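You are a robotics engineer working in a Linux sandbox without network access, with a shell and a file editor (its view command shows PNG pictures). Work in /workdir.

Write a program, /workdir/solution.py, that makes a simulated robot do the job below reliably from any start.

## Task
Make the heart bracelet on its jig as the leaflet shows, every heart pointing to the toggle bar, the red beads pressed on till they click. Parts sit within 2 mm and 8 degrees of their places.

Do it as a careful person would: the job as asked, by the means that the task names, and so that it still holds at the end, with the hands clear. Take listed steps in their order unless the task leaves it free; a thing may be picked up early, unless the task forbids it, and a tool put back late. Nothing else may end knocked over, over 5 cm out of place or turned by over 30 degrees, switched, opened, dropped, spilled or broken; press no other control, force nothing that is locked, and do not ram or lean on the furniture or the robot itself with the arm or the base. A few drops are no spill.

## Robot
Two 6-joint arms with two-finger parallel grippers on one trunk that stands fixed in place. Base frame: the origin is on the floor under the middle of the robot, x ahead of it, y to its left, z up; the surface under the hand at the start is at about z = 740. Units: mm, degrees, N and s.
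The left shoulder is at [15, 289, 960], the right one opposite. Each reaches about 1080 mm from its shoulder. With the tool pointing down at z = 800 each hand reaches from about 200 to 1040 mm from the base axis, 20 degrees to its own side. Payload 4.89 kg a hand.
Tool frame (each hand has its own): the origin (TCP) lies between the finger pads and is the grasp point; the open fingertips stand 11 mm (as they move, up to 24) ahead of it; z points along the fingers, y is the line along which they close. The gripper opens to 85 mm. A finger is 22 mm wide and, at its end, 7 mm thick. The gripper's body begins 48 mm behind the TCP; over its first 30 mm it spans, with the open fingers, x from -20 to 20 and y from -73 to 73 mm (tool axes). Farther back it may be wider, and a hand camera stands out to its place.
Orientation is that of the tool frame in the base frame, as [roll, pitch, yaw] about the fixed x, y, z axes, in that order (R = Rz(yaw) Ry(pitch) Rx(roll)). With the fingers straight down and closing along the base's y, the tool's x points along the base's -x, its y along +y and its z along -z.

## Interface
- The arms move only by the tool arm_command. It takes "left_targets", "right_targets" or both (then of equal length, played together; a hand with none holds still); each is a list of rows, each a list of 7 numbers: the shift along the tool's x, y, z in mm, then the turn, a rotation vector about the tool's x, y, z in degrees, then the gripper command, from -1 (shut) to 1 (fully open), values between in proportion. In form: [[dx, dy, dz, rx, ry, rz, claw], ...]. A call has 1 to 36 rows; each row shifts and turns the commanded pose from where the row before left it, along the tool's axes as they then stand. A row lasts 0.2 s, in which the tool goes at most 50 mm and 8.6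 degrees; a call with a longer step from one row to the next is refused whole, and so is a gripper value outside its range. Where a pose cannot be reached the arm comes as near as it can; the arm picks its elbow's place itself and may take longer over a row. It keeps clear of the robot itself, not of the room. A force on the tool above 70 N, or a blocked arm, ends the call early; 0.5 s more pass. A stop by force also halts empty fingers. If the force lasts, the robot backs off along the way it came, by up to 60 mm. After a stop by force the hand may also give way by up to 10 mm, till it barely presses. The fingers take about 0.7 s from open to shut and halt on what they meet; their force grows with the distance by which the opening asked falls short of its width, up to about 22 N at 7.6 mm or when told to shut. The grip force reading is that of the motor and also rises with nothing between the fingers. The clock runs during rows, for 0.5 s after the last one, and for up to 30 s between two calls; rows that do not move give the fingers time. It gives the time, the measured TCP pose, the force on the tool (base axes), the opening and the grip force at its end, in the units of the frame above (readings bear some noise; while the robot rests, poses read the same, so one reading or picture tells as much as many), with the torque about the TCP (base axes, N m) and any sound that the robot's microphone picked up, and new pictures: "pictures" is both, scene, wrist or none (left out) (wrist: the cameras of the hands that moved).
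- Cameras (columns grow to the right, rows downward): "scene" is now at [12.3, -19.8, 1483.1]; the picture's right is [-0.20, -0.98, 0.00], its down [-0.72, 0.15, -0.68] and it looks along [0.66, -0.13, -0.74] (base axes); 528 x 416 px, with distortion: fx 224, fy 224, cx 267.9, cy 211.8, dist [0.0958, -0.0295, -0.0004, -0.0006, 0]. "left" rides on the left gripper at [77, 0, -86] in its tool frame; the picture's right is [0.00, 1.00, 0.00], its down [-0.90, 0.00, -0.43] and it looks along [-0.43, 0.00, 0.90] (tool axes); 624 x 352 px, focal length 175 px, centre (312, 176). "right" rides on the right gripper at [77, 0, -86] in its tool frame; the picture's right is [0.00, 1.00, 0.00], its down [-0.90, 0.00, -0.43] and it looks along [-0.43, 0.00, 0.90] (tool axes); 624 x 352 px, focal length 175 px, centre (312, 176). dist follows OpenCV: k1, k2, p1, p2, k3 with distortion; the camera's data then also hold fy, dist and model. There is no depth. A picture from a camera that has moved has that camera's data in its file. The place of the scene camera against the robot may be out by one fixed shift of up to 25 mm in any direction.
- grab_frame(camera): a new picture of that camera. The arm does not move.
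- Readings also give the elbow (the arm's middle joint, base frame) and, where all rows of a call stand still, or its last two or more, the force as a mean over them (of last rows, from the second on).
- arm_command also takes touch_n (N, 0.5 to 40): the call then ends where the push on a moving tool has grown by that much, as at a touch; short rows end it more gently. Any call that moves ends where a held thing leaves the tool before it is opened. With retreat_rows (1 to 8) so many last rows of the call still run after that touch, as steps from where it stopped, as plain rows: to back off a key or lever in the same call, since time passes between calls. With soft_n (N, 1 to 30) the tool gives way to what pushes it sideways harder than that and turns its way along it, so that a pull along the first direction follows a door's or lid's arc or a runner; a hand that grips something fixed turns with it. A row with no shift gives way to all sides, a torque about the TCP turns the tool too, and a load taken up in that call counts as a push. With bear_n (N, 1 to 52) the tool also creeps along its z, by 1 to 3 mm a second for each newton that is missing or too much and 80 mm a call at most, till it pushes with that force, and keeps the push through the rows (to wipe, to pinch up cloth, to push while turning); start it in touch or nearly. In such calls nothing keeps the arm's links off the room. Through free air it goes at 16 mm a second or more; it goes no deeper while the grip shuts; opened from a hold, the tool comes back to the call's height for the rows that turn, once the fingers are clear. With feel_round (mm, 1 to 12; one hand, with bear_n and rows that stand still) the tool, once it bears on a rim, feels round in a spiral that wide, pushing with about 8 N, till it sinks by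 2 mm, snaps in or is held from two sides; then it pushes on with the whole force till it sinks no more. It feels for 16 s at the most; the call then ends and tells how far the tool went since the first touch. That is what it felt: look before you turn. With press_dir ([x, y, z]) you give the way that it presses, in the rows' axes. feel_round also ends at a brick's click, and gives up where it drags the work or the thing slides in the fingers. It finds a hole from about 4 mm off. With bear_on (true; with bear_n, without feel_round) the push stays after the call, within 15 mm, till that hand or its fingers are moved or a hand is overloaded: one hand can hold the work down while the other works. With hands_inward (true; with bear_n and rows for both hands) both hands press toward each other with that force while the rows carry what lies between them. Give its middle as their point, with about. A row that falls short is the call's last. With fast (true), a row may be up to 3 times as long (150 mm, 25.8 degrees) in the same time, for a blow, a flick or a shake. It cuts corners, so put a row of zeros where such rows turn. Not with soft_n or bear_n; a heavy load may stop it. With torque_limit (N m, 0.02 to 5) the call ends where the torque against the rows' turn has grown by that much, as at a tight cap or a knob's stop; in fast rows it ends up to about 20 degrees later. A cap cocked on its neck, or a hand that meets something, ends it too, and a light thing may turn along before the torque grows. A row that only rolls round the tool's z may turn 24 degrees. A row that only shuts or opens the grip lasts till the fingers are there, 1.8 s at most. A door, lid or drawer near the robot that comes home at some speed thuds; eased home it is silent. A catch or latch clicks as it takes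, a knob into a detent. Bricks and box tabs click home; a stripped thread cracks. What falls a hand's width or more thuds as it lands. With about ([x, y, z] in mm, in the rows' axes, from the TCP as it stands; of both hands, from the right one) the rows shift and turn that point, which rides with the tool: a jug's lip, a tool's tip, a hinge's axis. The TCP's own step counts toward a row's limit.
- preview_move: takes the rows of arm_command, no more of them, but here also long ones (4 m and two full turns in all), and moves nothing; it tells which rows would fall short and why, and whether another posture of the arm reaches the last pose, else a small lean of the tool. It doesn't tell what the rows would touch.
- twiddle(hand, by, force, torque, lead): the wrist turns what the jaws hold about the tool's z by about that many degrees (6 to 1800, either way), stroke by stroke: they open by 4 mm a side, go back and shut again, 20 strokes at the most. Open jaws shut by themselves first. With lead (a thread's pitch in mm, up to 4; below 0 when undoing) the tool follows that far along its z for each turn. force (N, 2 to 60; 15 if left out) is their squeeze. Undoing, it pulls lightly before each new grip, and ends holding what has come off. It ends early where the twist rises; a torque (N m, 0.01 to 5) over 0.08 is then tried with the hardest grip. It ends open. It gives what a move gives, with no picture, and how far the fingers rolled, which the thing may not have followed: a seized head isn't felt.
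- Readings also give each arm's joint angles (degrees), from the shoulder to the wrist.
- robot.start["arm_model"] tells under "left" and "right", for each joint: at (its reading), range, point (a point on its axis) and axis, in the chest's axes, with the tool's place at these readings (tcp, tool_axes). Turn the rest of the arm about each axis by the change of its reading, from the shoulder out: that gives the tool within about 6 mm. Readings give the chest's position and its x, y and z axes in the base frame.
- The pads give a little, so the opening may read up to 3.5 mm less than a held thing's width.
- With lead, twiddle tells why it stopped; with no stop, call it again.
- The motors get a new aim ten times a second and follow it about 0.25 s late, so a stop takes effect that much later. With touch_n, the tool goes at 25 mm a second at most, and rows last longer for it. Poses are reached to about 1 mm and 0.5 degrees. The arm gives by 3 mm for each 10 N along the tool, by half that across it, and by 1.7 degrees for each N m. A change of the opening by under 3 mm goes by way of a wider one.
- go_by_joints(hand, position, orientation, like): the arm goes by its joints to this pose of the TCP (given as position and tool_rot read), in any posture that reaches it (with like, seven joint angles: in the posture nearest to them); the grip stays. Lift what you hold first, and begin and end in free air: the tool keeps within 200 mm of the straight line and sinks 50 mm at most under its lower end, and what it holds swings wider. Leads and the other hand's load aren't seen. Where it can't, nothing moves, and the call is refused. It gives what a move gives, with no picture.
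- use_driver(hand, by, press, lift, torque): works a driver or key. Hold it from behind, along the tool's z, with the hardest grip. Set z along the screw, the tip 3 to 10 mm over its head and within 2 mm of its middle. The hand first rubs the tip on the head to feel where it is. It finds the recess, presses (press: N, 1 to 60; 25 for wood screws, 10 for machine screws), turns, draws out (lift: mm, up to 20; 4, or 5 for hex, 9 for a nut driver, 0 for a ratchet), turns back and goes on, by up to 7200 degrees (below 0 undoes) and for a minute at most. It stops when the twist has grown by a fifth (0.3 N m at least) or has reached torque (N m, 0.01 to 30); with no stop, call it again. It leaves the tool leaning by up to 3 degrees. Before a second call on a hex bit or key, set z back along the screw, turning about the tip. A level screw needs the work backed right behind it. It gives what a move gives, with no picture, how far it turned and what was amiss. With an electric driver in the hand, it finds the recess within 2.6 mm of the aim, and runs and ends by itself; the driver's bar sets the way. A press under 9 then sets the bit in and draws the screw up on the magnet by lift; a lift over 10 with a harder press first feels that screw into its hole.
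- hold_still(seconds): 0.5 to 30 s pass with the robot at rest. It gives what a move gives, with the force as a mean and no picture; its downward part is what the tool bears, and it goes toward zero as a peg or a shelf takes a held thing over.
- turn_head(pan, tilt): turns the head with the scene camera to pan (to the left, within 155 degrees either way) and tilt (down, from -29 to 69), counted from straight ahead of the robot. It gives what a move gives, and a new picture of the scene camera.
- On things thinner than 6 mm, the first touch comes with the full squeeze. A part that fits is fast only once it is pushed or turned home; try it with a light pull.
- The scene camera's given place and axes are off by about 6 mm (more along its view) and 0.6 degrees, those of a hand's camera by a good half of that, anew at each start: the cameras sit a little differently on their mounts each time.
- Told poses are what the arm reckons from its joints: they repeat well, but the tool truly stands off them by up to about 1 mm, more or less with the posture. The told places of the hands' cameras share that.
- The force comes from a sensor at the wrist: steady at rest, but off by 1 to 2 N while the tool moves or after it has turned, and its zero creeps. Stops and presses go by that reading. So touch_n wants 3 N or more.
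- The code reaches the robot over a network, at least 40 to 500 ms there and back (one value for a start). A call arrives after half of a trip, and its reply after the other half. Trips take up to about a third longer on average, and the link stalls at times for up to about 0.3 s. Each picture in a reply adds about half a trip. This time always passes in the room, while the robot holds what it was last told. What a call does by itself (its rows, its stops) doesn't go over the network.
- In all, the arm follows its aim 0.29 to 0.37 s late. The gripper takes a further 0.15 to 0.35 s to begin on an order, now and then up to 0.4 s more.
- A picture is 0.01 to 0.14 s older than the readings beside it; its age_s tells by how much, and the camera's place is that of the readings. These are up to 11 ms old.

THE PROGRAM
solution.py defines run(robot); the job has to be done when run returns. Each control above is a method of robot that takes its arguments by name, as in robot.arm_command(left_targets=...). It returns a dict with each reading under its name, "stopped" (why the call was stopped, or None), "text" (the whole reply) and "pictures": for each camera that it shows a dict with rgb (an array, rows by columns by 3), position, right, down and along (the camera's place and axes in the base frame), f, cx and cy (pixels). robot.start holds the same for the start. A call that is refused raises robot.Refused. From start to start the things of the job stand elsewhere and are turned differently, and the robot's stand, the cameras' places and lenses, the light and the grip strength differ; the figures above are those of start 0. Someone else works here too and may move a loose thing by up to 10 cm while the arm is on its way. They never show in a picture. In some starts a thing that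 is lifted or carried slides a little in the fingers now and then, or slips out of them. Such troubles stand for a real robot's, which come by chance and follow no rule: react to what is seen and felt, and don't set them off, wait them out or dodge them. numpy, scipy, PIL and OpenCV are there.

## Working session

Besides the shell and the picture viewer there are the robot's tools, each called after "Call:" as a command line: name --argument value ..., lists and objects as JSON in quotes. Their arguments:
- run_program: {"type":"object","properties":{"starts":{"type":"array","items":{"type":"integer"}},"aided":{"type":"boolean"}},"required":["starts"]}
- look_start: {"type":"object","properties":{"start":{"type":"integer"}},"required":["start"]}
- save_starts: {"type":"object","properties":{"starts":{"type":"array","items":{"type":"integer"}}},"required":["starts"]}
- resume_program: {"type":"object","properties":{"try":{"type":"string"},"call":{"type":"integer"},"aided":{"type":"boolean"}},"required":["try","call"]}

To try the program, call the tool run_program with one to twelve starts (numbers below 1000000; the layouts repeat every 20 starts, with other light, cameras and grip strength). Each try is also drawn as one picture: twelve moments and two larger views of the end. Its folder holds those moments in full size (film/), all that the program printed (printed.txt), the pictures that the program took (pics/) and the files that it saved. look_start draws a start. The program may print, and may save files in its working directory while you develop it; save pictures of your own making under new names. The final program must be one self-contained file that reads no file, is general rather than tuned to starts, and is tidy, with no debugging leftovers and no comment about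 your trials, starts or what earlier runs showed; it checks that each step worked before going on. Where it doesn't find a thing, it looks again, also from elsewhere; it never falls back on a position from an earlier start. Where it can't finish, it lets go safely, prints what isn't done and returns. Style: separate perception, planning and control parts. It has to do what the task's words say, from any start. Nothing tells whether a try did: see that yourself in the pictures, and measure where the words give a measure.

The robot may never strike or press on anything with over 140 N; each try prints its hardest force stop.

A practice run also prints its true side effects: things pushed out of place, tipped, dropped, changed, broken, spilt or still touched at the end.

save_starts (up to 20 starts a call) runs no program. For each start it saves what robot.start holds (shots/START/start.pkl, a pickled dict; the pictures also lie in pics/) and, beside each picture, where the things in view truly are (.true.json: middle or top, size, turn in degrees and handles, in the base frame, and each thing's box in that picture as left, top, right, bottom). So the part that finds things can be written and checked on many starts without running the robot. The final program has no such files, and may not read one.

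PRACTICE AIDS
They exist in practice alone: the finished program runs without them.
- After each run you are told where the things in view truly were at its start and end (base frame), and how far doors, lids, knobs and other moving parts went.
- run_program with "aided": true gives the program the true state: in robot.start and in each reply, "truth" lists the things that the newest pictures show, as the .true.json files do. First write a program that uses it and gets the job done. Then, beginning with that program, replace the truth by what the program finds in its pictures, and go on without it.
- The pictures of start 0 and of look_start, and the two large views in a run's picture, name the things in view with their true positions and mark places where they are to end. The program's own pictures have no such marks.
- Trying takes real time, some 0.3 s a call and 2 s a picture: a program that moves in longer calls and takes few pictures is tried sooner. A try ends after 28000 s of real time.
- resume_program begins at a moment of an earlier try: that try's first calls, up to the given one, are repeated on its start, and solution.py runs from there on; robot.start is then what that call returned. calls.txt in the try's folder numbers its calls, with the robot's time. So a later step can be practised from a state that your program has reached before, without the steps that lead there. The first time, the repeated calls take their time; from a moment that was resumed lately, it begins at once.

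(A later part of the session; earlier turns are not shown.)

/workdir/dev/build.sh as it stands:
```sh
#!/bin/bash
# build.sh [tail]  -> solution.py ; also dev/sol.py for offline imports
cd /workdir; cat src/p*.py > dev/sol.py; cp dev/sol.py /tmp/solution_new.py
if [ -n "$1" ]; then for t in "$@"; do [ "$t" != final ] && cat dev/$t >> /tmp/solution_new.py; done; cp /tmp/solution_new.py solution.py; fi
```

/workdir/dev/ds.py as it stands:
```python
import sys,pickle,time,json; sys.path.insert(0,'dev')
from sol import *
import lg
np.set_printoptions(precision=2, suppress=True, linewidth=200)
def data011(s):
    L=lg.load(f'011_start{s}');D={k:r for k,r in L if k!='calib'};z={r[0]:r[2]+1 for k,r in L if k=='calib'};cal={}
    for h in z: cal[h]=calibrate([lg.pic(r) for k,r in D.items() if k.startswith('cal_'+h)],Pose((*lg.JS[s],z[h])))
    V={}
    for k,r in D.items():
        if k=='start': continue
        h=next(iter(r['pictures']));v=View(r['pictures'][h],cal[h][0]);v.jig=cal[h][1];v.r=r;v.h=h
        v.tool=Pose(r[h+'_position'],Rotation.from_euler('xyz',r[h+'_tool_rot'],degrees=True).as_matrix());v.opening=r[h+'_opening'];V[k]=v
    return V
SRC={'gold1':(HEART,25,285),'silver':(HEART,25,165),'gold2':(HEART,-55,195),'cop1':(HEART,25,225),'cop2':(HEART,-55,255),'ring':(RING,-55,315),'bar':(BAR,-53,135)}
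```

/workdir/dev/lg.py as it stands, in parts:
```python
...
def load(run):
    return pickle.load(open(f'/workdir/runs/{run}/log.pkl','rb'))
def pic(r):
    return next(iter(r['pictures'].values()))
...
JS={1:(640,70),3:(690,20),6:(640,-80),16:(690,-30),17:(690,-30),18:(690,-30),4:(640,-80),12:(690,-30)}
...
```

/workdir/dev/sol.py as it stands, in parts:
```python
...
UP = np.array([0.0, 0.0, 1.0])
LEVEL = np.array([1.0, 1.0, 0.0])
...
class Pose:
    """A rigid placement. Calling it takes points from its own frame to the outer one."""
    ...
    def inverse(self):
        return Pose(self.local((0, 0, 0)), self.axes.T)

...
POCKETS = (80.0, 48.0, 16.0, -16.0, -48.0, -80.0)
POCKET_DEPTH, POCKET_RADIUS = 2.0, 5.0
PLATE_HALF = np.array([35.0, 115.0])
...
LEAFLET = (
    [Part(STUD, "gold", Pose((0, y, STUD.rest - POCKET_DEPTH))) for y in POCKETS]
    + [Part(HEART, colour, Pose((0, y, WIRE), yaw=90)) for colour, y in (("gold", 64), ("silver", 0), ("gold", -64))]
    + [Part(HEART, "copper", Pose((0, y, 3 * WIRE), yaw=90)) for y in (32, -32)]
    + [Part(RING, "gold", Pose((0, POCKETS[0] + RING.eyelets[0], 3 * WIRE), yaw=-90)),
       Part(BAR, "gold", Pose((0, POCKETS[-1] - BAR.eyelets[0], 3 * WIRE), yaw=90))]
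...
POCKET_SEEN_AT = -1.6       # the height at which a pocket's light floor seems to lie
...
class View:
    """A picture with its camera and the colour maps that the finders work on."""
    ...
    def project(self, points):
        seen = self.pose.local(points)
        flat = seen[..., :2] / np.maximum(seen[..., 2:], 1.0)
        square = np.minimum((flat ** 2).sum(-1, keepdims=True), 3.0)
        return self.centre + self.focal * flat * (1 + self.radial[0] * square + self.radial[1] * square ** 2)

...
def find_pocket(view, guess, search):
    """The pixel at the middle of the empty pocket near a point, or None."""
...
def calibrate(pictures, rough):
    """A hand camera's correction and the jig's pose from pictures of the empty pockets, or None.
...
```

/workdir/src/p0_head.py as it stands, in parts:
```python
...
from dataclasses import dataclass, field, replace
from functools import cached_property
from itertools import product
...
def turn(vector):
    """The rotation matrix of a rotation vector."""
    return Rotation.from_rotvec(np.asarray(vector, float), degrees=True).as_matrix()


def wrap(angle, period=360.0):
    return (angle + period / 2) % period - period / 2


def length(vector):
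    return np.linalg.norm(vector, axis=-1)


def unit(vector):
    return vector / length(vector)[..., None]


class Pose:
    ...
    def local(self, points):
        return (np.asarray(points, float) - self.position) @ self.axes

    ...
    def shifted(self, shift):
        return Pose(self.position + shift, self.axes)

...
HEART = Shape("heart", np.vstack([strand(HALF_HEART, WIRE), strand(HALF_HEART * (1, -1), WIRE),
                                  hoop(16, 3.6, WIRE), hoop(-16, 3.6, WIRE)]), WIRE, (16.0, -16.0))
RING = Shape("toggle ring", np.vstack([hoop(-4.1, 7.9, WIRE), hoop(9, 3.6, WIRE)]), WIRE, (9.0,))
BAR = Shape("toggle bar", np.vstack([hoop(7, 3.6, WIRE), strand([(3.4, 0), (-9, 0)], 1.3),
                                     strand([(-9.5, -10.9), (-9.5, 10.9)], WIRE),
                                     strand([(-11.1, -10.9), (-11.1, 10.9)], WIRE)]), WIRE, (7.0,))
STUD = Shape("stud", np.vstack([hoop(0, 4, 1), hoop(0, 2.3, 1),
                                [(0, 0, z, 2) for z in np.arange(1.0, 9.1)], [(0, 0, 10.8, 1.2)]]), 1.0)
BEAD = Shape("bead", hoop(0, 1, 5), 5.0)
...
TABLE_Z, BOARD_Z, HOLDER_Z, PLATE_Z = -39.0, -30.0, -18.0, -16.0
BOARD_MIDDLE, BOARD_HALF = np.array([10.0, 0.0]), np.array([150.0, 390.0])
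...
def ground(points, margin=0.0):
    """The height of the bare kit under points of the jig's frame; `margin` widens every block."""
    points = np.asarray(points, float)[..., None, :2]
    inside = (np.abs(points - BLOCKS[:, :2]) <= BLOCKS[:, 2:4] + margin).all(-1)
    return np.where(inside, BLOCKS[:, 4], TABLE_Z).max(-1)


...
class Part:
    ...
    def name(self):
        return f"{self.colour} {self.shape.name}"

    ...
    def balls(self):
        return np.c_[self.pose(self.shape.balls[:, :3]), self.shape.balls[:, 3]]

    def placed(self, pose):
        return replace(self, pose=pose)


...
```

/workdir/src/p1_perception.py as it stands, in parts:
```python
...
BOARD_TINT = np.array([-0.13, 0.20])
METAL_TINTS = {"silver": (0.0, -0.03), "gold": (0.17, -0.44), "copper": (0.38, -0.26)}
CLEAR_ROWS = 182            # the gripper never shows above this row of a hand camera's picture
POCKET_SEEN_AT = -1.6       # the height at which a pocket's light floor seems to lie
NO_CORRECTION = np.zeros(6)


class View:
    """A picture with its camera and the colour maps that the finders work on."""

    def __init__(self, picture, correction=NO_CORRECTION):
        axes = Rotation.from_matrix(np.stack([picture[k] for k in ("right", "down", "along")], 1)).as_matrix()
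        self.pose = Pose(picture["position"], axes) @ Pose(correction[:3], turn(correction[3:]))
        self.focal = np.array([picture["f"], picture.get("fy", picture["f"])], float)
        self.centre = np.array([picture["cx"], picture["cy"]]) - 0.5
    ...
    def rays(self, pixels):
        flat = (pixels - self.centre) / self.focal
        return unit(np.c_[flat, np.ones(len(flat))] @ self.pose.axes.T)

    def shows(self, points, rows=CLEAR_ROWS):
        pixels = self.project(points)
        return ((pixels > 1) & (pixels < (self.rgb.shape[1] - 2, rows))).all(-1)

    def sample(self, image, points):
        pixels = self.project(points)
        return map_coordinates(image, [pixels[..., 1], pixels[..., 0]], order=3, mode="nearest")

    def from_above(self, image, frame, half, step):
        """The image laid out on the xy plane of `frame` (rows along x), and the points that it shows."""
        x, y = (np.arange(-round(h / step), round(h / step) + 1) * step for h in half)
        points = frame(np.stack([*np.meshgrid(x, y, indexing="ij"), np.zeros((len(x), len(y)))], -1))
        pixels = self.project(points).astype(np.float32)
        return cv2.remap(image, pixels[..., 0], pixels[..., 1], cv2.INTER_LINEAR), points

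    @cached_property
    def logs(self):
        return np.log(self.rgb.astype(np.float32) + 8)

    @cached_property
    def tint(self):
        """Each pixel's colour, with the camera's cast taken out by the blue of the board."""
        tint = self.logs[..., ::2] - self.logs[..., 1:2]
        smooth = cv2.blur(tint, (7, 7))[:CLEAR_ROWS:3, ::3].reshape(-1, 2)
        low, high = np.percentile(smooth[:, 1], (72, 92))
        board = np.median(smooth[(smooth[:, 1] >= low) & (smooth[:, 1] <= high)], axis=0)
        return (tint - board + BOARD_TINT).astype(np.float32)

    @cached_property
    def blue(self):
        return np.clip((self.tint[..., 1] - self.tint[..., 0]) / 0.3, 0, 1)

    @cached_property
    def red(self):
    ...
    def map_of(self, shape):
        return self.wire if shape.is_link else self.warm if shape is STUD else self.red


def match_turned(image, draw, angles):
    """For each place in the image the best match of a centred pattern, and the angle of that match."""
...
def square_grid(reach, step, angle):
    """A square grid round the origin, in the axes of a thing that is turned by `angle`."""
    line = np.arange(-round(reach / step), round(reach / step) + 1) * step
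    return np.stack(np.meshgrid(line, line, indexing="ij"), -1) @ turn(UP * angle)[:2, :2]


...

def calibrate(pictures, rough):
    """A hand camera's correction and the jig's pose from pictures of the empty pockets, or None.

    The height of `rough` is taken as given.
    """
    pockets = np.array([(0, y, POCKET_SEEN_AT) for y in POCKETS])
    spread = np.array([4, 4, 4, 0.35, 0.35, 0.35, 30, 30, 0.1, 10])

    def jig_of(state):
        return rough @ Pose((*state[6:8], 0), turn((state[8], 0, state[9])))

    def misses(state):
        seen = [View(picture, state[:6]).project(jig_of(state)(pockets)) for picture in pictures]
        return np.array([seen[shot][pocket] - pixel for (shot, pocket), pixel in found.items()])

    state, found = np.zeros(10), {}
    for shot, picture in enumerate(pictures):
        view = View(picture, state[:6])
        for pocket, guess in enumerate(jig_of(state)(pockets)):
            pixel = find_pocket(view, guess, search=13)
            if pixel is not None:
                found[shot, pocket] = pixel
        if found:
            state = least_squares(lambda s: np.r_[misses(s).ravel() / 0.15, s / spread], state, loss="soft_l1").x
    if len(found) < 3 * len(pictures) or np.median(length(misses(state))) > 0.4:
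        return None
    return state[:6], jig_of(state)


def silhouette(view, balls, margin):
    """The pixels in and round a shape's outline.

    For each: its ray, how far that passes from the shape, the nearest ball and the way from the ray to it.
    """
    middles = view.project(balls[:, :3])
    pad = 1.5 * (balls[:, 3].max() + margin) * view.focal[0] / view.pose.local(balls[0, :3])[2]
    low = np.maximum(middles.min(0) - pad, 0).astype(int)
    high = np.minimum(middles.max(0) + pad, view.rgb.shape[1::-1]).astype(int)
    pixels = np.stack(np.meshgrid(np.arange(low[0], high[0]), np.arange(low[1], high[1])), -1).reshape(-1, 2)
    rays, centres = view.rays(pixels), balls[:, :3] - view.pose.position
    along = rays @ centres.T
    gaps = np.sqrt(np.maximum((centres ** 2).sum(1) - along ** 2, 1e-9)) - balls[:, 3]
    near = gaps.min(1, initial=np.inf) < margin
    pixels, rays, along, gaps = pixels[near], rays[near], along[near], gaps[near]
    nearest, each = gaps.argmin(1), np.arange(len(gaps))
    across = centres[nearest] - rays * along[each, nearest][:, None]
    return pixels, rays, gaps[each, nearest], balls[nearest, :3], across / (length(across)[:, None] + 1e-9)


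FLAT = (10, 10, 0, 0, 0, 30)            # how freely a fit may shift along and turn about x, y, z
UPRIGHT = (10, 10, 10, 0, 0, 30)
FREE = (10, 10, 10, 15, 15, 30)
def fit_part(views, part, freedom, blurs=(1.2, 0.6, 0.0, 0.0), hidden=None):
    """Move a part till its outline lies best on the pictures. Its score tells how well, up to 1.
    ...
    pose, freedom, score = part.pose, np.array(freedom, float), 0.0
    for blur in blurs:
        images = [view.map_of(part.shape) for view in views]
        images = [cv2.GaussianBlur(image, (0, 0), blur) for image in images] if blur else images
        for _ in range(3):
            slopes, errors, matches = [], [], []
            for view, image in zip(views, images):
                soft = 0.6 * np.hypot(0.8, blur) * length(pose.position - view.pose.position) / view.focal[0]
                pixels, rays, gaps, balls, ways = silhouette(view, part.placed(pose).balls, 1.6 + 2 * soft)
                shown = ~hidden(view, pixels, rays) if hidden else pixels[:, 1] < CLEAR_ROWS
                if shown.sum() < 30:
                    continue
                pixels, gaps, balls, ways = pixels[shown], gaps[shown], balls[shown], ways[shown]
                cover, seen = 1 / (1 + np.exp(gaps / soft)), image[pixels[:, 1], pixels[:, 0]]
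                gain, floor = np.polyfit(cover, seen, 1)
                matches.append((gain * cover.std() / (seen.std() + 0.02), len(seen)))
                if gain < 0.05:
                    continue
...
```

```bash
cd /workdir; cat > dev/t7.py <<'E'
from ds import *
import sol
def tool(r,h): return Pose(r[h+'_position'],Rotation.from_euler('xyz',r[h+'_tool_rot'],degrees=True).as_matrix())
def remake(r,h,mount,mode):
    p=dict(r['pictures'][h])
    if mode=='A': return p
    c=tool(r,h)@mount
    if mode in 'BP': p['position']=c.position
    if mode in 'BR': p['right'],p['down'],p['along']=c.axes.T
    return p
for mode in 'ABPR':
  out=[]
  for s in [1,3,6,16,17,18]:
    L=lg.load(f'011_start{s}');D={k:r for k,r in L if k!='calib'};z={r[0]:r[2]+1 for k,r in L if k=='calib'}
    for h in z:
        mount=tool(D['start'],h).inverse()@View(D['start']['pictures'][h]).pose
        P=[remake(r,h,mount,mode) for k,r in D.items() if k.startswith('cal_'+h)]
        c,j=calibrate(P,Pose((*lg.JS[s],z[h])))
        E=[]
        for p in P:
            v=View(p,c);e=[]
            for y in POCKETS:
                X=j((0,y,POCKET_SEEN_AT));q=find_pocket(v,X,3)
                if q is not None: e.append(q-v.project(X))
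            E.append(np.mean(e,0))
        out.append(np.sqrt(np.mean(np.square(E))))
  print(mode,np.array(out),np.mean(out))
np.set_printoptions(precision=6);print(lg.pic(D['ring_src'])['right'],lg.pic(D['ring_src'])['position'])
E
python dev/t7.py 2>&1 | grep -v Warn
```

```text
A [0.11 0.11 0.1  0.08 0.1  0.17 0.06 0.08 0.1  0.14 0.17 0.13] 0.1129196580814558
B [0.12 0.11 0.13 0.08 0.08 0.08 0.14 0.1  0.06 0.07 0.22 0.13] 0.10870007314893015
P [0.11 0.17 0.12 0.12 0.09 0.06 0.17 0.12 0.13 0.09 0.22 0.18] 0.1326388435864808
R [0.07 0.14 0.16 0.12 0.07 0.2  0.11 0.09 0.07 0.18 0.18 0.21] 0.1320460440021717
[-0.0085  1.     -0.0004] [582.5 285.7 905.4]
```

```bash
cd /workdir; python - <<'E'
import re
p='src/p1_perception.py';s=open(p).read()
s=s.replace('''NO_CORRECTION = np.zeros(6)


class View:
    """A picture with its camera and the colour maps that the finders work on."""

    def __init__(self, picture, correction=NO_CORRECTION):
        axes = Rotation.from_matrix(np.stack([picture[k] for k in ("right", "down", "along")], 1)).as_matrix()
        self.pose = Pose(picture["position"], axes) @ Pose(correction[:3], turn(correction[3:]))
''','''

def told_pose(picture):
    axes = np.stack([picture[name] for name in ("right", "down", "along")], 1)
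    return Pose(picture["position"], Rotation.from_matrix(axes).as_matrix())


class View:
    """A picture with its camera's pose and the colour maps that the finders work on."""

    def __init__(self, picture, pose):
        self.picture, self.pose = picture, pose
''')
a=s.index('def calibrate(');b=s.index('def silhouette(')
s=s[:a]+'''def calibrate(views, rough):
    """A hand camera's error, as a pose, and the jig's pose from pictures of the empty pockets, or None.

    The height of `rough` is taken as given.
    """
    pockets = np.array([(0, y, POCKET_SEEN_AT) for y in POCKETS])
    spread = np.array([4, 4, 4, 0.35, 0.35, 0.35, 30, 30, 0.1, 10])

    def unpack(state):
        error = Pose(state[:3], turn(state[3:6]))
        jig = rough @ Pose((*state[6:8], 0), turn((state[8], 0, state[9])))
        return error, jig, [View(view.picture, view.pose @ error) for view in views]

    def misses(state):
        _, jig, corrected = unpack(state)
        seen = [view.project(jig(pockets)) for view in corrected]
        return np.array([seen[shot][pocket] - pixel for (shot, pocket), pixel in found.items()])

    state, found = np.zeros(10), {}
    for shot in range(len(views)):
        _, jig, corrected = unpack(state)
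        for pocket, guess in enumerate(jig(pockets)):
            pixel = find_pocket(corrected[shot], guess, search=13)
            if pixel is not None:
                found[shot, pocket] = pixel
        if found:
            state = least_squares(lambda s: np.r_[misses(s).ravel() / 0.15, s / spread], state, loss="soft_l1").x
    if len(found) < 3 * len(views) or np.median(length(misses(state))) > 0.4:
        return None
    return unpack(state)[:2]


'''+s[b:]
open(p,'w').write(s)
p='dev/ds.py';s=open(p).read()
a=s.index('def data011');b=s.index('SRC=')
s=s[:a]+'''def tool(r,h): return Pose(r[h+'_position'],Rotation.from_euler('xyz',r[h+'_tool_rot'],degrees=True).as_matrix())
def data011(s):
    L=lg.load(f'011_start{s}');D={k:r for k,r in L if k!='calib'};z={r[0]:r[2]+1 for k,r in L if k=='calib'};cal={}
    for h in z:
        m=tool(D['start'],h).inverse()@told_pose(D['start']['pictures'][h])
        e,j=calibrate([View(lg.pic(r),tool(r,h)@m) for k,r in D.items() if k.startswith('cal_'+h)],Pose((*lg.JS[s],z[h])));cal[h]=(m@e,j)
    V={}
    for k,r in D.items():
        if k=='start': continue
        h=next(iter(r['pictures']));v=View(r['pictures'][h],tool(r,h)@cal[h][0]);v.jig=cal[h][1];v.r=r;v.h=h
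        v.tool=tool(r,h);v.opening=r[h+'_opening'];V[k]=v
    return V
'''+s[b:]
open(p,'w').write(s)
E
dev/build.sh; python dev/t3.py 2>&1 | grep -v Warn; python dev/t4.py 2>&1 | grep -E "^(cur|th.5\+w|max)"
```

```text
after bar 5 [-0.21 -0.32  0.45  0.72] [0.53 0.46 0.7  0.02]
after cop1 5 [-0.19 -0.32  0.17  0.62] [0.51 0.18 0.37 0.05]
after cop2 4 [-0.04 -0.48  0.55  0.6 ] [0.6  0.21 0.19 0.05]
after gold1 5 [-0.18 -0.59 -0.05  0.69] [0.4  0.34 0.17 0.04]
after gold2 5 [ 0.08 -0.22  0.29  0.67] [0.39 0.26 0.25 0.04]
after ring 4 [-0.56  0.27 -1.63  0.62] [0.51 0.37 0.82 0.03]
after silver 5 [-0.1  -0.31  0.09  0.61] [0.46 0.23 0.44 0.05]
bead multi 4 [-0.31 -0.12 -0.36 14.5   0.9 ] [0.21 0.28 0.18 1.85 0.01]
held vs truth 33 [-0.64  0.   -0.03] [0.36 0.38 0.33]
hover-grip bar 5 [ 0.33 -0.11 -0.16  0.54] [0.22 0.1  0.66 0.03]
hover-grip cop1 5 [ 0.2   0.01 -0.33  0.61] [0.07 0.09 0.54 0.05]
hover-grip cop2 4 [ 0.28  0.03 -0.06  0.66] [0.09 0.03 0.75 0.04]
hover-grip gold1 5 [ 0.32  0.02 -0.04  0.71] [0.07 0.08 0.26 0.04]
hover-grip gold2 5 [ 0.41 -0.05 -0.15  0.7 ] [0.1  0.08 0.69 0.05]
hover-grip ring 4 [-0.16 -0.01 -0.17  0.49] [0.29 0.05 2.88 0.02]
hover-grip silver 5 [ 0.33  0.11 -0.88  0.56] [0.07 0.12 0.49 0.06]
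stud multi 20 [-0.13 -0.1   0.52  4.6   0.9 ] [0.31 0.27 0.4  1.3  0.02]
z multi bar 5 [0.2  1.25 0.86] [0.24 0.67 0.02]
z multi cop1 5 [0.49 0.77 0.82] [0.15 0.28 0.03]
z multi cop2 5 [0.65 1.15 0.83] [0.12 0.24 0.02]
z multi ring 5 [0.05 2.07 0.82] [0.25 0.5  0.03]
z src+grip 33 [1.] [0.55]
z src+survey 33 [-0.21] [0.78]
cur     heart   after -0.09±0.49 -0.40±0.30 s0.65 | hov-grip  0.30±0.11  0.00±0.08 -0.15±0.59 s0.67 | truth -0.57±0.40  0.03±0.29 s0.76 | y  0.04±0.09 yaw  0.24±0.41
cur     silver  after -0.10±0.46 -0.31±0.23 s0.61 | hov-grip  0.33±0.07  0.11±0.12 -0.88±0.49 s0.56 | truth -0.49±0.17 -0.14±0.34 s0.79 | y -0.06±0.09 yaw  0.71±0.27
cur     toggle  after -0.37±0.55 -0.05±0.52 s0.68 | hov-grip  0.11±0.35 -0.07±0.10 -0.16±1.98 s0.52 | truth -0.86±0.23  0.01±0.51 s0.75 | y  0.04±0.15 yaw -0.51±1.09
th.5+w  heart   after -0.11±0.43 -0.53±0.30 s0.57 | hov-grip  0.13±0.10 -0.07±0.14  0.02±0.54 s0.59 | truth -0.41±0.37  0.02±0.29 s0.58 | y  0.02±0.11 yaw  0.07±0.46
th.5+w  silver  after -0.10±0.49 -0.37±0.20 s0.62 | hov-grip  0.27±0.09  0.10±0.10 -0.89±0.38 s0.56 | truth -0.48±0.18 -0.13±0.32 s0.74 | y -0.05±0.06 yaw  0.74±0.21
th.5+w  toggle  after -0.31±0.55 -0.02±0.50 s0.57 | hov-grip  0.05±0.21 -0.07±0.12 -0.23±1.12 s0.46 | truth -0.60±0.29 -0.10±0.50 s0.60 | y -0.08±0.21 yaw -0.23±1.12
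max     heart   after -0.09±0.40 -0.62±0.31 s0.55 | hov-grip  0.17±0.13 -0.02±0.14  0.54±0.56 s0.57 | truth -0.40±0.38 -0.01±0.28 s0.58 | y -0.01±0.11 yaw -0.16±0.48
max     silver  after -0.16±0.47 -0.35±0.20 s0.55 | hov-grip  0.35±0.12  0.12±0.14 -0.84±0.53 s0.49 | truth -0.49±0.17 -0.14±0.33 s0.75 | y -0.07±0.09 yaw  0.73±0.30
max     toggle  after -0.34±0.56 -0.04±0.60 s0.53 | hov-grip  0.03±0.22  0.06±0.33  1.01±2.93 s0.47 | truth -0.57±0.28 -0.05±0.47 s0.61 | y -0.03±0.15 yaw -0.01±1.20
```

```bash
cd /workdir; python - <<'E'
p='src/p1_perception.py';s=open(p).read()
s=s.replace('''POCKET_SEEN_AT = -1.6       # the height at which a pocket's light floor seems to lie
''','''POCKET_SEEN_AT = -1.6       # the height at which a pocket's light floor seems to lie
SHINE = 0.5                 # metal shows by its lit upper side, so it seems this much higher than it is
''')
s=s.replace('''                pixels, rays, gaps, balls, ways = silhouette(view, part.placed(pose).balls, 1.6 + 2 * soft)
''','''                pixels, rays, gaps, balls, ways = silhouette(view, lit(part.placed(pose)), 1.6 + 2 * soft)
''')
s=s.replace('''def silhouette(view''','''def lit(part):
    """The balls of a part where they seem to be."""
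    return part.balls + (0, 0, 0 if part.shape is BEAD else SHINE, 0)


def silhouette(view''')
s+='''def colour_of(view, part):
    if not part.shape.is_link:
        return "red" if part.shape is BEAD else "gold"
    points = lit(part)[:, :3]
    brightness = view.sample(view.logs[..., 0], points)
    points = points[brightness >= np.median(brightness)]
    tint = [np.median(view.sample(view.tint[..., channel], points)) for channel in (0, 1)]
    return min(METAL_TINTS, key=lambda name: length(np.subtract(METAL_TINTS[name], tint)))


def on_ground(view, point, shape, jig):
    """Where a part that is seen in line with a point would rest on the kit."""
    eye, point = jig.local(view.pose.position), jig.local(point)
    for level in (0.0, PLATE_Z, HOLDER_Z, BOARD_Z, TABLE_Z):
        spot = eye + (point - eye) * (level + shape.rest - eye[2]) / (point[2] - eye[2])
        if ground(spot) >= level:
            return jig(spot)


def pattern_of(shape, angle):
    grid = square_grid(shape.extent + 3, 1.0, angle)
    gaps = (length(grid[..., None, :] - shape.balls[:, :2]) - shape.balls[:, 3]).min(-1)
    return 1 / (1 + np.exp(gaps / 0.7))


def spot_parts(view, jig, middle, level, half=(90, 160), least=0.5):
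    """The parts that one picture shows on the board round a point, at about some level of the kit."""
    frame = jig @ Pose((*jig.local(middle)[:2], level))
    found = []
    for shape in (HEART, BAR, RING, BEAD, STUD):
        image, points = view.from_above(view.map_of(shape), frame, half, 1.0)
        beyond = (np.abs(jig.local(points)[..., :2] - BOARD_MIDDLE) - BOARD_HALF).max(-1)
        image = image * view.shows(points) * (beyond < (25 if shape is BEAD else 5))
        image = (image + 0.04 * (np.indices(image.shape).sum(0) % 2)).astype(np.float32)
        match, angle = match_turned(image, partial(pattern_of, shape), range(0, 360, 8) if shape.is_link else [0])
        peaks = np.argwhere((match > least - 0.1) & (match == cv2.dilate(match, np.ones((9, 9)))))
        for peak in sorted(map(tuple, peaks), key=lambda at: -match[at])[:20]:
            pose = Pose(on_ground(view, points[peak], shape, jig), yaw=jig.yaw + angle[peak])
            if not any(explains(view, other, Part(shape, "", pose)) for other in found):
                part = fit_part([view], Part(shape, "", pose), FLAT, blurs=(1.2, 0.5))
                if part.score > least and view.shows(part.pose.position):
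                    found.append(replace(part, colour=colour_of(view, part)))
    return found


def explains(view, part, other):
    """Whether a part covers most of another in the picture, so that the other is but a piece of it."""
    if part.shape is BEAD and other.shape is not BEAD or other.shape is BEAD and part.shape is not BEAD:
        return False
    own, others = view.project(part.balls[:, :3]), view.project(other.balls[:, :3])
    return np.mean(length(others[:, None] - own).min(1) < (4.0 if other.shape.is_link else 6.0)) > 0.7


'''
open(p,'w').write(s)
E
sed -i 's/^from functools import cached_property/from functools import cache, cached_property, partial/' src/p0_head.py
sed -i 's/^def pattern_of/@cache\ndef pattern_of/' src/p1_perception.py
dev/build.sh
cat > dev/t8.py <<'E'
from ds import *
def show(P,j): return ' '.join(f"[{p.colour[:3]} {p.shape.name[-4:]} {j.local(p.pose.position)[0]:.0f},{j.local(p.pose.position)[1]:.0f},{j.local(p.pose.position)[2]:.0f} {p.score:.2f}]" for p in P)
if __name__=='__main__':
  for s,tags in [(1,['survey_left','survey_right','cop1_src','links']),(6,['survey_left','survey_right','links','done']),(16,['survey_left','survey_right','stud3_src','bead0_src','links']),(3,['survey_left','ring_src','done'])]:
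    V=data011(s)
    for k in tags:
        v=V[k];t=time.time()
        P=spot_parts(v,v.jig,v.pose.position+(15,0,0),0 if k in('links','done') else -22)
        print(s,k,'%.1fs'%(time.time()-t),show(P,v.jig))
E
python dev/t8.py 2>&1 | grep -v Warn
```

```text
1 survey_left 1.4s [sil eart -56,194,-17 0.85] [cop eart -56,254,-17 0.87] [sil  bar -53,135,-17 0.85] [cop ring 18,224,-17 0.54]
1 survey_right 0.5s [red bead 24,-196,-13 0.89] [red bead 24,-303,-13 0.83] [red bead 24,-160,-13 0.85] [red bead 24,-267,-13 0.88] [red bead 24,-231,-13 0.88] [gol stud -56,-195,-17 0.93] [gol stud -56,-160,-17 0.93] [gol stud -56,-266,-17 0.92] [gol stud -56,-231,-17 0.93] [gol stud -56,-302,-17 0.90]
1 cop1_src 0.9s [cop eart 24,225,-17 0.83] [cop eart -55,255,-17 0.85] [gol  bar -53,135,-17 0.90] [gol  bar -53,311,-17 0.55] [gol  bar -53,318,-17 0.51] [gol ring -63,314,-17 0.53]
1 links 0.6s [gol eart 0,-64,1 0.76] [cop eart 1,33,1 0.74] [gol eart 0,64,1 0.70] [cop eart 1,-32,1 0.70] [sil eart 1,0,1 0.64] [gol  bar 1,-88,1 0.76] [gol ring 1,91,1 0.74] [red bead 24,-159,-13 0.90]
6 survey_left 0.5s [gol eart -55,194,-17 0.80] [cop eart -55,254,-17 0.82] [sil  bar -53,134,-17 0.83] [sil  bar 24,161,-29 0.57] [cop  bar 25,224,-29 0.55]
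6 survey_right 0.4s [red bead 24,-197,-13 0.87] [red bead 25,-161,-13 0.83] [red bead 24,-268,-13 0.88] [red bead 24,-233,-13 0.89] [red bead 24,-304,-13 0.88] [gol stud -56,-267,-17 0.92] [gol stud -56,-160,-17 0.91] [gol stud -55,-232,-17 0.90] [gol stud -56,-196,-17 0.92] [gol stud -56,-303,-17 0.91] [gol stud 22,-163,-17 0.53]
6 links 0.5s [gol eart 1,-64,1 0.73] [cop eart 1,33,1 0.76] [cop eart 1,-33,1 0.69] [gol eart 1,64,1 0.70] [sil eart 0,-0,1 0.57] [gol  bar 1,-88,1 0.74] [gol ring 1,91,1 0.76] [red bead 24,-160,-13 0.88]
6 done 0.6s [gol eart -3,-34,1 0.76] [cop eart -41,12,-29 0.63] [gol  bar -2,-58,1 0.76] [red bead -74,72,-25 0.85] [red bead 3,100,5 0.70] [red bead 9,137,-25 0.62] [gol stud -23,48,-15 0.74] [gol stud -15,24,-15 0.87] [gol stud -1,81,1 0.57]
16 survey_left 0.6s [gol eart -55,195,-17 0.80] [cop eart -55,254,-17 0.79] [sil  bar -53,135,-17 0.85] [sil ring 18,165,-17 0.54] [gol stud 11,223,-17 0.76]
16 survey_right 0.4s [red bead 25,-197,-13 0.92] [red bead 25,-232,-13 0.93] [red bead 25,-268,-13 0.91] [red bead 26,-161,-13 0.86] [red bead 25,-304,-13 0.91] [gol stud -55,-160,-17 0.93] [gol stud -55,-231,-17 0.92] [gol stud -55,-196,-17 0.93] [gol stud -55,-267,-17 0.92] [gol stud -55,-303,-17 0.91]
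16 stud3_src 0.5s [gol stud -56,-304,-17 0.92] [gol stud -56,-268,-17 0.93] [gol stud -56,-339,-17 0.93] [gol stud -40,-167,-29 0.89] [gol stud -39,-129,-29 0.89]
16 bead0_src 0.6s [gol eart -0,-64,1 0.77] [cop eart -0,-31,1 0.76] [gol  bar 0,-86,1 0.80] [red bead 25,-160,-13 0.91] [red bead 25,-196,-13 0.92] [red bead 25,-304,-13 0.92] [red bead 25,-232,-13 0.92] [red bead 25,-268,-13 0.92] [gol stud -41,-167,-29 0.89] [gol stud -40,-129,-29 0.94]
16 links 0.7s [cop eart 0,32,1 0.79] [gol eart -0,-64,1 0.75] [gol eart 0,64,1 0.73] [cop eart -0,-33,1 0.74] [sil eart -1,-0,1 0.55] [gol  bar 0,-88,1 0.78] [gol ring 1,90,1 0.75] [gol ring -36,-173,-29 0.51] [gol stud -40,-129,-29 0.89]
3 survey_left 0.6s [sil eart -55,195,-17 0.84] [cop eart -55,254,-17 0.87] [cop eart 25,224,-17 0.85] [sil eart 25,165,-17 0.83] [sil  bar -53,135,-17 0.87]
3 ring_src 0.6s [cop eart 25,225,-17 0.87] [cop eart -55,255,-17 0.87] [gol stud -47,315,-17 0.70]
3 done 0.5s [sil eart -3,64,1 0.72] [gol eart -29,15,-15 0.76] [sil eart -0,1,1 0.50] [gol  bar -42,153,-29 0.76] [red bead 2,-16,5 0.91] [red bead 2,17,5 0.91] [red bead 2,83,5 0.90] [red bead 1,-50,5 0.91] [red bead 2,49,5 0.90] [red bead 1,-82,5 0.90]
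```

```bash
cd /workdir; python - <<'E'
p='src/p1_perception.py';s=open(p).read()
s=s[:s.index('def colour_of(')]
s+='''def colour_of(view, part):
    """The colour of a part, freed from that of the ground which the blur mixes in."""
    if not part.shape.is_link:
        return "red" if part.shape is BEAD else "gold"
    pixels, _, gaps, _, _ = silhouette(view, lit(part), 2.5)
    rgb = view.rgb[pixels[:, 1], pixels[:, 0]].astype(float)
    wire = gaps < -0.2
    if wire.sum() < 10:
        return ""
    wire &= rgb[:, 0] >= np.median(rgb[wire, 0])
    own, around = np.median(rgb[wire], axis=0), np.median(rgb[gaps > 1.2], axis=0)
    logs = np.log(np.maximum(own + 0.25 * (own - around), 0) + 8)
    tint = logs[::2] - logs[1] - view.cast
    return min(METAL_TINTS, key=lambda name: length(METAL_TINTS[name] - tint))


def on_ground(view, point, shape):
    """Where a part that is seen in line with a point would rest on the kit."""
    eye = view.pose.position
    for level in (0.0, PLATE_Z, HOLDER_Z, BOARD_Z, TABLE_Z):
        spot = eye + (point - eye) * (level + shape.rest - eye[2]) / (point[2] - eye[2])
        if ground(spot) >= level:
            return spot


@cache
def pattern_of(shape, angle):
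    grid = square_grid(shape.extent + 3, 1.0, angle)
    gaps = (length(grid[..., None, :] - shape.balls[:, :2]) - shape.balls[:, 3]).min(-1)
    return 1 / (1 + np.exp(gaps / 0.7))


def hunches(view, shape, middle, half):
    """Poses at which a picture looks somewhat like a shape, in a level window round a point."""
    image, points = view.from_above(view.map_of(shape), Pose(middle), half, 1.0)
    beyond = (np.abs(points[..., :2] - BOARD_MIDDLE) - BOARD_HALF).max(-1)
    image = image * view.shows(points) * (beyond < (40 if shape is BEAD else 5))
    grain = 0.08 * (np.indices(image.shape).sum(0) % 2)                 # keeps blank ground from matching
    angles = range(0, 360, 8) if shape.is_link else [0]
    match, angle = match_turned((image + grain).astype(np.float32), partial(pattern_of, shape), angles)
    peaks = map(tuple, np.argwhere((match > 0.4) & (match == cv2.dilate(match, np.ones((9, 9))))))
    peaks = sorted(peaks, key=lambda peak: -match[peak])[:10 if shape.is_link else 25]
    return [Pose(on_ground(view, points[peak], shape), yaw=angle[peak]) for peak in peaks]


def explains(view, part, other):
    """Whether a part covers most of another in the picture, so that the other is but a piece of it."""
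    if other.shape is BEAD and part.shape is not BEAD:
        return False
    own, others = view.project(part.balls[:, :3]), view.project(other.balls[:, :3])
    return np.mean(length(others[:, None] - own).min(1) < (3.5 if other.shape.is_link else 6.0)) > 0.65


def spot_parts(view, middle, half, seated):
    """The loose parts that one picture shows in a window round a point of the board."""
    levels = [HOLDER_Z - 3] + [0.0] * bool((np.abs(middle[:2]) < np.add(half, PLATE_HALF)).all())
    found = []
    for shapes in ((HEART,), (BAR, RING), (BEAD,), (STUD,)):
        guesses = [Part(shape, "", pose) for shape, level in product(shapes, levels)
                   for pose in hunches(view, shape, (*middle[:2], level), half)]
        fits = [fit_part([view], guess, FLAT, blurs=(1.2, 0.5)) for guess in guesses
                if not any(explains(view, other, guess) for other in seated + found)]
        for part in sorted(fits, key=lambda fit: -fit.score):
            if part.score > 0.5 and not any(explains(view, other, part) for other in seated + found):
                found.append(replace(part, colour=colour_of(view, part)))
    return found


def examine(views, guess):
    """A part's pose in space from pictures taken side by side; set level if it rests on a level."""
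    def refit(pose, freedom, **options):
        return fit_part(views, guess.placed(pose), freedom, **options)

    start = refit(guess.pose, UPRIGHT, blurs=(2.0, 1.2))
    free = refit(start.pose, FREE)
    if free.score < (0.7 if guess.shape.is_link else 0.85):
        tip = 25 if guess.shape.is_link else 100
        leans = [turn(turn(UP * yaw)[:, 0] * tip) for yaw in range(0, 360, 45)]
        tries = [refit(Pose(start.pose.position, lean @ start.pose.axes), FREE, blurs=(1.2, 0.6)) for lean in leans]
        other = refit(max(tries, key=lambda fit: fit.score).pose, FREE, blurs=(0.6, 0.0))
        free = other if other.score > free.score + 0.02 else free
    if free.pose.tilt > (6 if guess.shape.is_link else 11) and guess.shape is not BEAD:
        return free
    level = refit(Pose(free.pose.position, yaw=free.pose.yaw), UPRIGHT, blurs=(0.0,))
    x, y, z = level.pose.position
    floors = np.array([TABLE_Z, BOARD_Z, HOLDER_Z, PLATE_Z, 0.0])
    if guess.shape is STUD:
        floors = np.r_[floors, HOLDER_Z - POCKET_DEPTH, -POCKET_DEPTH]
    rests = floors + guess.shape.rest
    rest = rests[np.abs(rests - z).argmin()]
    if abs(rest - z) < 1.2:
        level = refit(Pose((x, y, rest), level.pose.axes), FLAT, blurs=(0.0,))
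    return level


def fit_held(view, part, tool, opening):
    """The pose of a level part between the fingers, at the height at which it is believed to be."""
    def behind_fingers(view, pixels, rays):
        reach = (part.pose.position[2] - view.pose.position[2]) / rays[:, 2:]
        return np.abs(tool.local(view.pose.position + rays * reach)[:, 1]) > opening / 2 - 0.3

    return fit_part([view], part, FLAT, hidden=behind_fingers)


def jig_error(view, seated):
    """Where the jig is in its own supposed frame, from its empty pockets and the seated parts, or None."""
    pairs = []
    for part in uncovered(seated):
        if view.shows(part.pose.position):
            fit = fit_part([view], part, FLAT)
            pairs += [(part.pose.position, fit.pose.position)] * bool(fit.score > 0.55)
    for y in POCKETS[sum(part.shape is STUD for part in seated):]:
        pocket = np.array([0, y, POCKET_SEEN_AT])
        pixel = find_pocket(view, pocket, search=4)
        if pixel is not None:
            ray = view.rays(pixel[None])[0]
            pairs.append((pocket, view.pose.position + ray * (pocket[2] - view.pose.position[2]) / ray[2]))
    if len(pairs) < 3:
        return None
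    supposed, seen = np.array(pairs).transpose(1, 0, 2)

    def misses(state):
        return (Pose((*state[:2], 0), yaw=state[2])(supposed) - seen)[:, :2].ravel()

    state = least_squares(misses, np.zeros(3), loss="cauchy", f_scale=0.4).x
    return Pose((*state[:2], 0), yaw=state[2]) if np.median(np.abs(misses(state))) < 0.5 else None


def uncovered(seated):
    """The seated parts without the studs that have something on them."""
    covers = [part.pose((x, 0, 0)) for part in seated for x in part.shape.eyelets]
    return [part for part in seated if part.shape is not STUD
            or all(length((cover - part.pose.position)[:2]) > 5 for cover in covers)]


'''
s=s.replace('''    @cached_property
    def tint(self):
        """Each pixel's colour, with the camera's cast taken out by the blue of the board."""
        tint = self.logs[..., ::2] - self.logs[..., 1:2]
        smooth = cv2.blur(tint, (7, 7))[:CLEAR_ROWS:3, ::3].reshape(-1, 2)
        low, high = np.percentile(smooth[:, 1], (72, 92))
        board = np.median(smooth[(smooth[:, 1] >= low) & (smooth[:, 1] <= high)], axis=0)
        return (tint - board + BOARD_TINT).astype(np.float32)
''','''    @cached_property
    def cast(self):
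        """The colour cast of the picture, judged by the blue of the board."""
        tints = cv2.blur(self.logs[..., ::2] - self.logs[..., 1:2], (7, 7))[:CLEAR_ROWS:3, ::3].reshape(-1, 2)
        low, high = np.percentile(tints[:, 1], (72, 92))
        return np.median(tints[(tints[:, 1] >= low) & (tints[:, 1] <= high)], axis=0) - BOARD_TINT

    @cached_property
    def tint(self):
        return (self.logs[..., ::2] - self.logs[..., 1:2] - self.cast).astype(np.float32)
''')
open(p,'w').write(s)
E
cat > src/p2_planning.py <<'E'
# ======================================================================================
# Planning (in the jig's frame)
# ======================================================================================

PAD_HALF, FINGER_THICKNESS = 11.0, 7.5
TRAVEL_Z = 21.0                 # the fingertips travel at this height, over everything on the board
EYE_Z = 136.0                   # the camera's height for a close look
SURVEY_Z = 175.0                # and for a search
SURVEY_HALF = (85.0, 135.0)     # the window that one picture of a search covers
NEAR_LANE, FAR_LANE = -95.0, 78.0   # strips of bare board along which parts are carried
POST_TOP = 11.0


def tool_axes(yaw, lean=0.0):
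    """Fingers down and closing along y at yaw 0; a lean above 0 points them away from the camera's side."""
    return turn(UP * yaw) @ turn((0, -lean, 0)) @ np.diag([-1.0, 1.0, -1.0])


def yaw_and_lean(tool):
    closing, along = tool.axes[:, 1], tool.axes[:, 2]
    yaw = np.degrees(np.arctan2(-closing[0], closing[1]))
    return np.array([yaw, np.degrees(np.arctan2(along @ turn(UP * yaw)[:, 0], -along[2]))])


def tip_ahead(opening):
    """How far the fingertips stand ahead of the TCP."""
    return np.sqrt(57.5 ** 2 - (opening / 2 - 5.5) ** 2) - 33.5


def raised(tool, tips_z=TRAVEL_Z):
    """The tool moved straight up or down till its lowest fingertip corner is at a height."""
    lowest = tool([(x, 0, tip_ahead(11)) for x in (-PAD_HALF, PAD_HALF)])[:, 2].min()
    return tool.shifted(UP * (tips_z - lowest))


class Reach:
    """Tells from the arm's model which tool poses (base frame) it reaches with its elbow still bent."""

    def __init__(self, start, side):
        model = start["arm_model"][side]
        points, axes = np.array(model["point"]), np.array(model["axis"])

        def off_axis(point, joint):
            return length(np.cross(point - points[joint], axes[joint]))

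        self.shoulder = np.array(start["chest position"]) + points[0] @ np.array(start["chest axes"])
        self.span = off_axis(points[3], 1) + off_axis(points[4], 3) - 16
        self.wrist = off_axis(points[6], 4) ** 2 - off_axis(points[6], 5) ** 2
        self.wrist = np.sqrt(max(self.wrist, 0))
        self.hand = off_axis(np.array(model["tcp"]), 5)

    def spare(self, tool):
        """How much farther the arm could stretch; below 0 if the pose is out of its reach."""
        out = tool((0, 0, -self.hand)) - self.shoulder
        if abs(wrap(yaw_and_lean(tool)[0] - np.degrees(np.arctan2(out[1], out[0])))) > 160:
            return -1.0
        link = unit(np.cross(tool.axes[:, 2], np.cross(UP, out)))
        return self.span - length(out - self.wrist * link)


def grid_of(*lines):
    return np.array(list(product(*lines)), float)


def hand_points(width, opening):
    """Points (tool frame) on the hand while its fingers go from one opening to the other."""
    tip, back = tip_ahead(width), opening / 2 + FINGER_THICKNESS
    sweep = np.linspace(width / 2, back, 7)
    half = np.vstack([grid_of(np.linspace(-PAD_HALF, PAD_HALF, 12), sweep, [tip]),
                      grid_of([-PAD_HALF, PAD_HALF], sweep, tip - np.array([5, 10, 20, 35])),
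                      grid_of([-13, 0, 13], back + np.array([4, 8, 12]), [tip - 17, tip - 35]),
                      grid_of([-20, 20], range(0, 74, 18), [-48, -78]),
                      grid_of([-50, 50], [0, 25, 45], [-110, -160, -210]),
                      grid_of([60, 100], [0, 25], [-70])])
    return np.vstack([half, half * (1, -1, 1)])


def clearance(tool, width, opening, others):
    """How high the hand stands over the kit and the other parts, at its closest."""
    points = tool(hand_points(width, opening))
    gap = (points[:, 2] - ground(points, margin=0.7)).min()
    for part in others:
        if length(points - part.pose.position).min() < part.shape.extent + 15:
            balls = part.balls
            over = length(points[:, None, :2] - balls[:, :2]) < balls[:, 3] + 1.2
            gap = np.where(over, points[:, 2:] - balls[:, 2] - balls[:, 3] - 0.5, np.inf).min(initial=gap)
    return gap


@dataclass
class Grip:
    tool: Pose
    width: float                # of the part between the pads
    opening: float              # of the fingers on their way in and out
    bite: float                 # how far the fingertips reach past the part
    skew: float                 # how far the two contacts are from lying opposite, as a slope
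    on_floor: bool              # whether the fingertips must come down on the ground first


def is_upright(part):
    return part.pose.tilt < 1


def grip_on(part, yaw, lean, offset, gap, others):
    """The grip with the part `offset` off the pads' middle and `gap` spare on each side, or None."""
    balls, bite = part.balls, 2.2
    if part.shape is STUD:
        standing = part.pose.tilt < 50
        balls, bite = (balls[np.isin(STUD.balls[:, 2], (7, 8, 9))], 3.7) if standing else (balls, 3.0)
    axes = tool_axes(yaw, lean)
    local = balls[:, :3] @ axes
    sides = [sign * local[:, 1] + balls[:, 3] for sign in (1, -1)]
    contacts = np.array([local[side > side.max() - 0.15].mean(0) for side in sides])
    width = sides[0].max() + sides[1].max()
    skew = abs(contacts[0, 0] - contacts[1, 0]) / width
    if np.abs(contacts[:, 0] - contacts[:, 0].mean() + offset).max() > PAD_HALF - 2.5:
        return None
    middle = (contacts[:, 0].mean() - offset, (sides[0].max() - sides[1].max()) / 2,
              contacts[:, 2].max() + bite - tip_ahead(width))
    tool = Pose(axes @ middle, axes)
    room = clearance(tool, width, width + 2 * gap, others)
    lift = max(0.0, -room)
    bite -= lift * np.cos(np.radians(lean))
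    return Grip(tool.shifted(UP * lift), width, width + 2 * gap, bite, skew, room < 0.8) if bite > 0.75 else None


def tool_at_goal(part, goal, tool):
    """Where the tool must be for the part that it holds to be at its goal."""
    if part.shape.is_link:
        return goal.pose @ part.pose.inverse() @ tool
    return tool.shifted(goal.pose.position - part.pose.position)


def by_nearness(arms, point):
    return sorted(arms, key=lambda arm: length(arm.jig(point) - arm.reach.shoulder))


def plan_direct(part, goal, arms, others):
    """An arm and a grip with which the part can go straight to its goal, or None."""
    if not is_upright(part):
        return None
    if part.shape.is_link:
        yaws = sorted([wrap(part.pose.yaw), wrap(part.pose.yaw + 180)], key=abs)
    else:
        yaws = sorted(range(-90, 91, 15), key=abs)
    offsets = {STUD: (6, 0, -6, 8, -8), BEAD: (3, 0, -3, 7, -7)}.get(part.shape, (0, 4, -4, 7, -7))
    for lean, gap, arm in product((0, 8, -8, 15, -15), (4.5, 2.5), by_nearness(arms, part.pose.position)):
        for yaw, offset in product(yaws, offsets):
            if not arm.reaches(Pose(part.pose.position + UP * 22, tool_axes(yaw, lean)), margin=-15):
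                continue
            grip = grip_on(part, yaw, lean, offset, gap, others)
            if grip and grip.skew < 0.1:
                at_goal = tool_at_goal(part, goal, grip.tool)
                if (all(arm.reaches(pose) for tool in (grip.tool, at_goal) for pose in (tool, raised(tool)))
                        and clearance(at_goal, grip.width, grip.opening, others) > 0.3):
                    return arm, grip
    return None


def plan_any_grip(part, arms, others):
    """An arm and the surest grip with which the part can be lifted at all, or None."""
    for lean, arm in product((0, 12, 24, -12), by_nearness(arms, part.pose.position)):
        best = (np.inf, None)
        for yaw, gap, offset in product(range(-120, 121, 5), (4.5, 2.0), (0, 4, -4, 8, -8)):
            grip = grip_on(part, yaw, lean, offset, gap, others)
            if grip and grip.skew < 0.3 and arm.reaches(grip.tool) and arm.reaches(raised(grip.tool)):
                doubt = 10 * grip.skew - min(grip.bite, 2) + abs(offset) / 12 - gap / 8 + abs(yaw) / 400
                best = min(best, (doubt, grip), key=lambda option: option[0])
        if best[1]:
            return arm, best[1]
    return None


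def free_spot(others):
    """A clear place on the board in front of the jig, where a part can be put down."""
    spots = [np.array([NEAR_LANE, y, BOARD_Z]) for y in (0, 45, -45, 90, -90, 135, -135)]
    return max(spots, key=lambda spot: min([60] + [length((part.pose.position - spot)[:2]) - part.shape.extent
                                                   for part in others]))


def carry_route(arm, part, start, end):
    """Tool poses at travel height from over a part to beside its goal, along a strip of bare board."""
    for lane in (FAR_LANE, NEAR_LANE):
        route = [raised(start)] + [raised(Pose((lane, *tool.position[1:]), tool.axes)) for tool in (start, end)]
        if lane == NEAR_LANE or part.shape.is_link and start.position[0] > 10 and all(map(arm.reaches, route)):
            return route


def viewpoint(arm, point, eye_z, aside=0.0):
    """A tool pose from which the arm's camera has a clear view of a point, or None."""
    for lean in (0, 10, 20, 30):
        back = (eye_z - point[2]) * np.tan(np.radians(7 + lean))
        axes = tool_axes(0, lean)
        tool = Pose((point[0] - back, point[1] + aside, eye_z) - axes @ arm.mount.position, axes)
        if arm.reaches(tool):
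            return tool
    return None


def search_points(near):
    """The middles of windows that together cover the board, the nearest to a point first."""
    points = grid_of((-15, -80, 85), (0, -250, 250, -125, 125, -330, 330), [HOLDER_Z])
    return sorted(points, key=lambda point: length((point - near)[:2] * (1.5, 1)))


def sits_at(part, goal):
    """Whether a part is at its goal, with room to spare within the job's tolerance."""
    shift = part.pose.position - goal.pose.position
    askew = abs(wrap(part.pose.yaw - goal.pose.yaw)) if part.shape.is_link else 0
    return is_upright(part) and length(shift[:2]) < 1.6 and abs(shift[2]) < 1.5 and askew < 6.5


E
dev/build.sh; cat > dev/t9.py <<'E'
from ds import *
st=pickle.load(open('shots/0/start.pkl','rb'))
for h in ['left','right']:
    r=Reach(st,h);print(r.shoulder,r.span,r.wrist,r.hand)
    for d in (880,890,900,910): print(d,[round(r.spare(Pose(r.shoulder*LEVEL+(d*.8,d*.6*(-1 if h=='left' else 1),790),tool_axes(0,l)))) for l in (0,8,15,-8)])
def show(P): return ' '.join(f"[{p.colour[:3]} {p.shape.name[-4:]} {p.pose.position[0]:.0f},{p.pose.position[1]:.0f},{p.pose.position[2]:.0f} {p.score:.2f}]" for p in P)
for s,tags in [(1,['survey_left','cop1_src','links']),(6,['survey_left','done']),(16,['survey_left','links']),(3,['survey_left','ring_src','done'])]:
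    V=data011(s)
    for k in tags:
        v=V[k];t=time.time();v=View(v.picture,v.jig.inverse()@v.pose)
        P=spot_parts(v,v.pose.position+(30,60*(k=='survey_left'),0),(110,160),LEAFLET[:13] if k=='links' else [])
        print(s,k,'%.1fs'%(time.time()-t),show(P))
        if k=='links': e=jig_error(v,LEAFLET[:13]);print(e.position,e.yaw)
E
python dev/t9.py
```

```text
[ 59.9 420.1 960. ] 800.9949765565444 100.00821376352295 242.01418861071284
880 [18, 45, 67, -11]
890 [8, 35, 57, -21]
900 [-2, 25, 47, -31]
910 [-12, 15, 37, -41]
[  59.9 -419.9  960. ] 801.0253895871447 100.01238900318506 242.0285886370203
880 [18, 45, 67, -11]
890 [8, 35, 57, -21]
900 [-2, 25, 47, -31]
910 [-12, 15, 37, -41]
1 survey_left 1.7s [sil eart 24,165,-17 0.88] [cop eart -56,254,-17 0.87] [gol eart 24,284,-17 0.86] [gol eart -56,194,-17 0.85] [cop eart 24,224,-17 0.84] [gol ring -56,314,-17 0.89] [sil  bar -53,135,-17 0.85]
1 cop1_src 1.2s [cop eart -55,255,-17 0.85] [cop eart 24,225,-17 0.83] [gol eart -1,65,1 0.79] [gol  bar -53,135,-17 0.90] [gol ring -56,315,-17 0.88]
1 links 0.7s [red bead 24,-159,-13 0.90]
[0.16 0.35 0.  ] 0.072553691113272
6 survey_left 0.9s [gol eart 25,283,-17 0.83] [cop eart -55,254,-17 0.82] [gol eart -55,194,-17 0.80] [cop eart 25,224,-17 0.77] [sil eart 25,164,-17 0.77] [gol ring -55,314,-17 0.84] [sil  bar -53,134,-17 0.83]
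6 done 1.0s [gol eart -3,-34,1 0.76] [cop eart -41,12,-29 0.63] [gol  bar -2,-58,1 0.76] [red bead -74,72,-25 0.85] [red bead 3,100,5 0.70] [red bead 9,137,-25 0.62] [gol stud -15,24,-15 0.87] [gol stud -23,48,-15 0.74] [gol stud -1,81,1 0.58] [gol stud 15,151,-29 0.52] [gol stud -6,99,1 0.50]
16 survey_left 0.9s [gol eart 25,284,-17 0.82] [gol eart -55,194,-17 0.80] [cop eart -55,254,-17 0.79] [sil eart 25,165,-17 0.75] [cop eart 25,224,-17 0.66] [gol  bar -53,135,-17 0.85] [gol ring -55,314,-17 0.84] [red bead 30,229,-13 0.56]
16 links 0.8s [gol ring -36,-173,-29 0.51] [red bead 24,-159,-13 0.93] [gol stud -40,-129,-29 0.89]
[-0.49 -0.33  0.  ] -0.14548000258983576
3 survey_left 1.0s [cop eart -55,254,-17 0.87] [gol eart 25,284,-17 0.85] [cop eart 25,225,-17 0.84] [gol eart -55,195,-17 0.84] [sil eart 25,165,-17 0.83] [gol ring -55,314,-17 0.88] [gol  bar -53,135,-17 0.87]
3 ring_src 0.6s [cop eart 25,225,-17 0.87] [cop eart -55,255,-17 0.87] [gol ring -55,315,-17 0.86] [gol  bar -55,320,-29 0.74] [gol  bar -53,312,-17 0.62]
3 done 1.0s [gol eart -29,15,-15 0.76] [gol eart -3,64,1 0.72] [sil eart -0,1,1 0.50] [gol  bar -42,153,-29 0.76] [red bead 2,-16,5 0.91] [red bead 1,-50,5 0.91] [red bead 2,17,5 0.91] [red bead 1,-82,5 0.90] [red bead 2,83,5 0.90] [red bead 2,49,5 0.90]
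```

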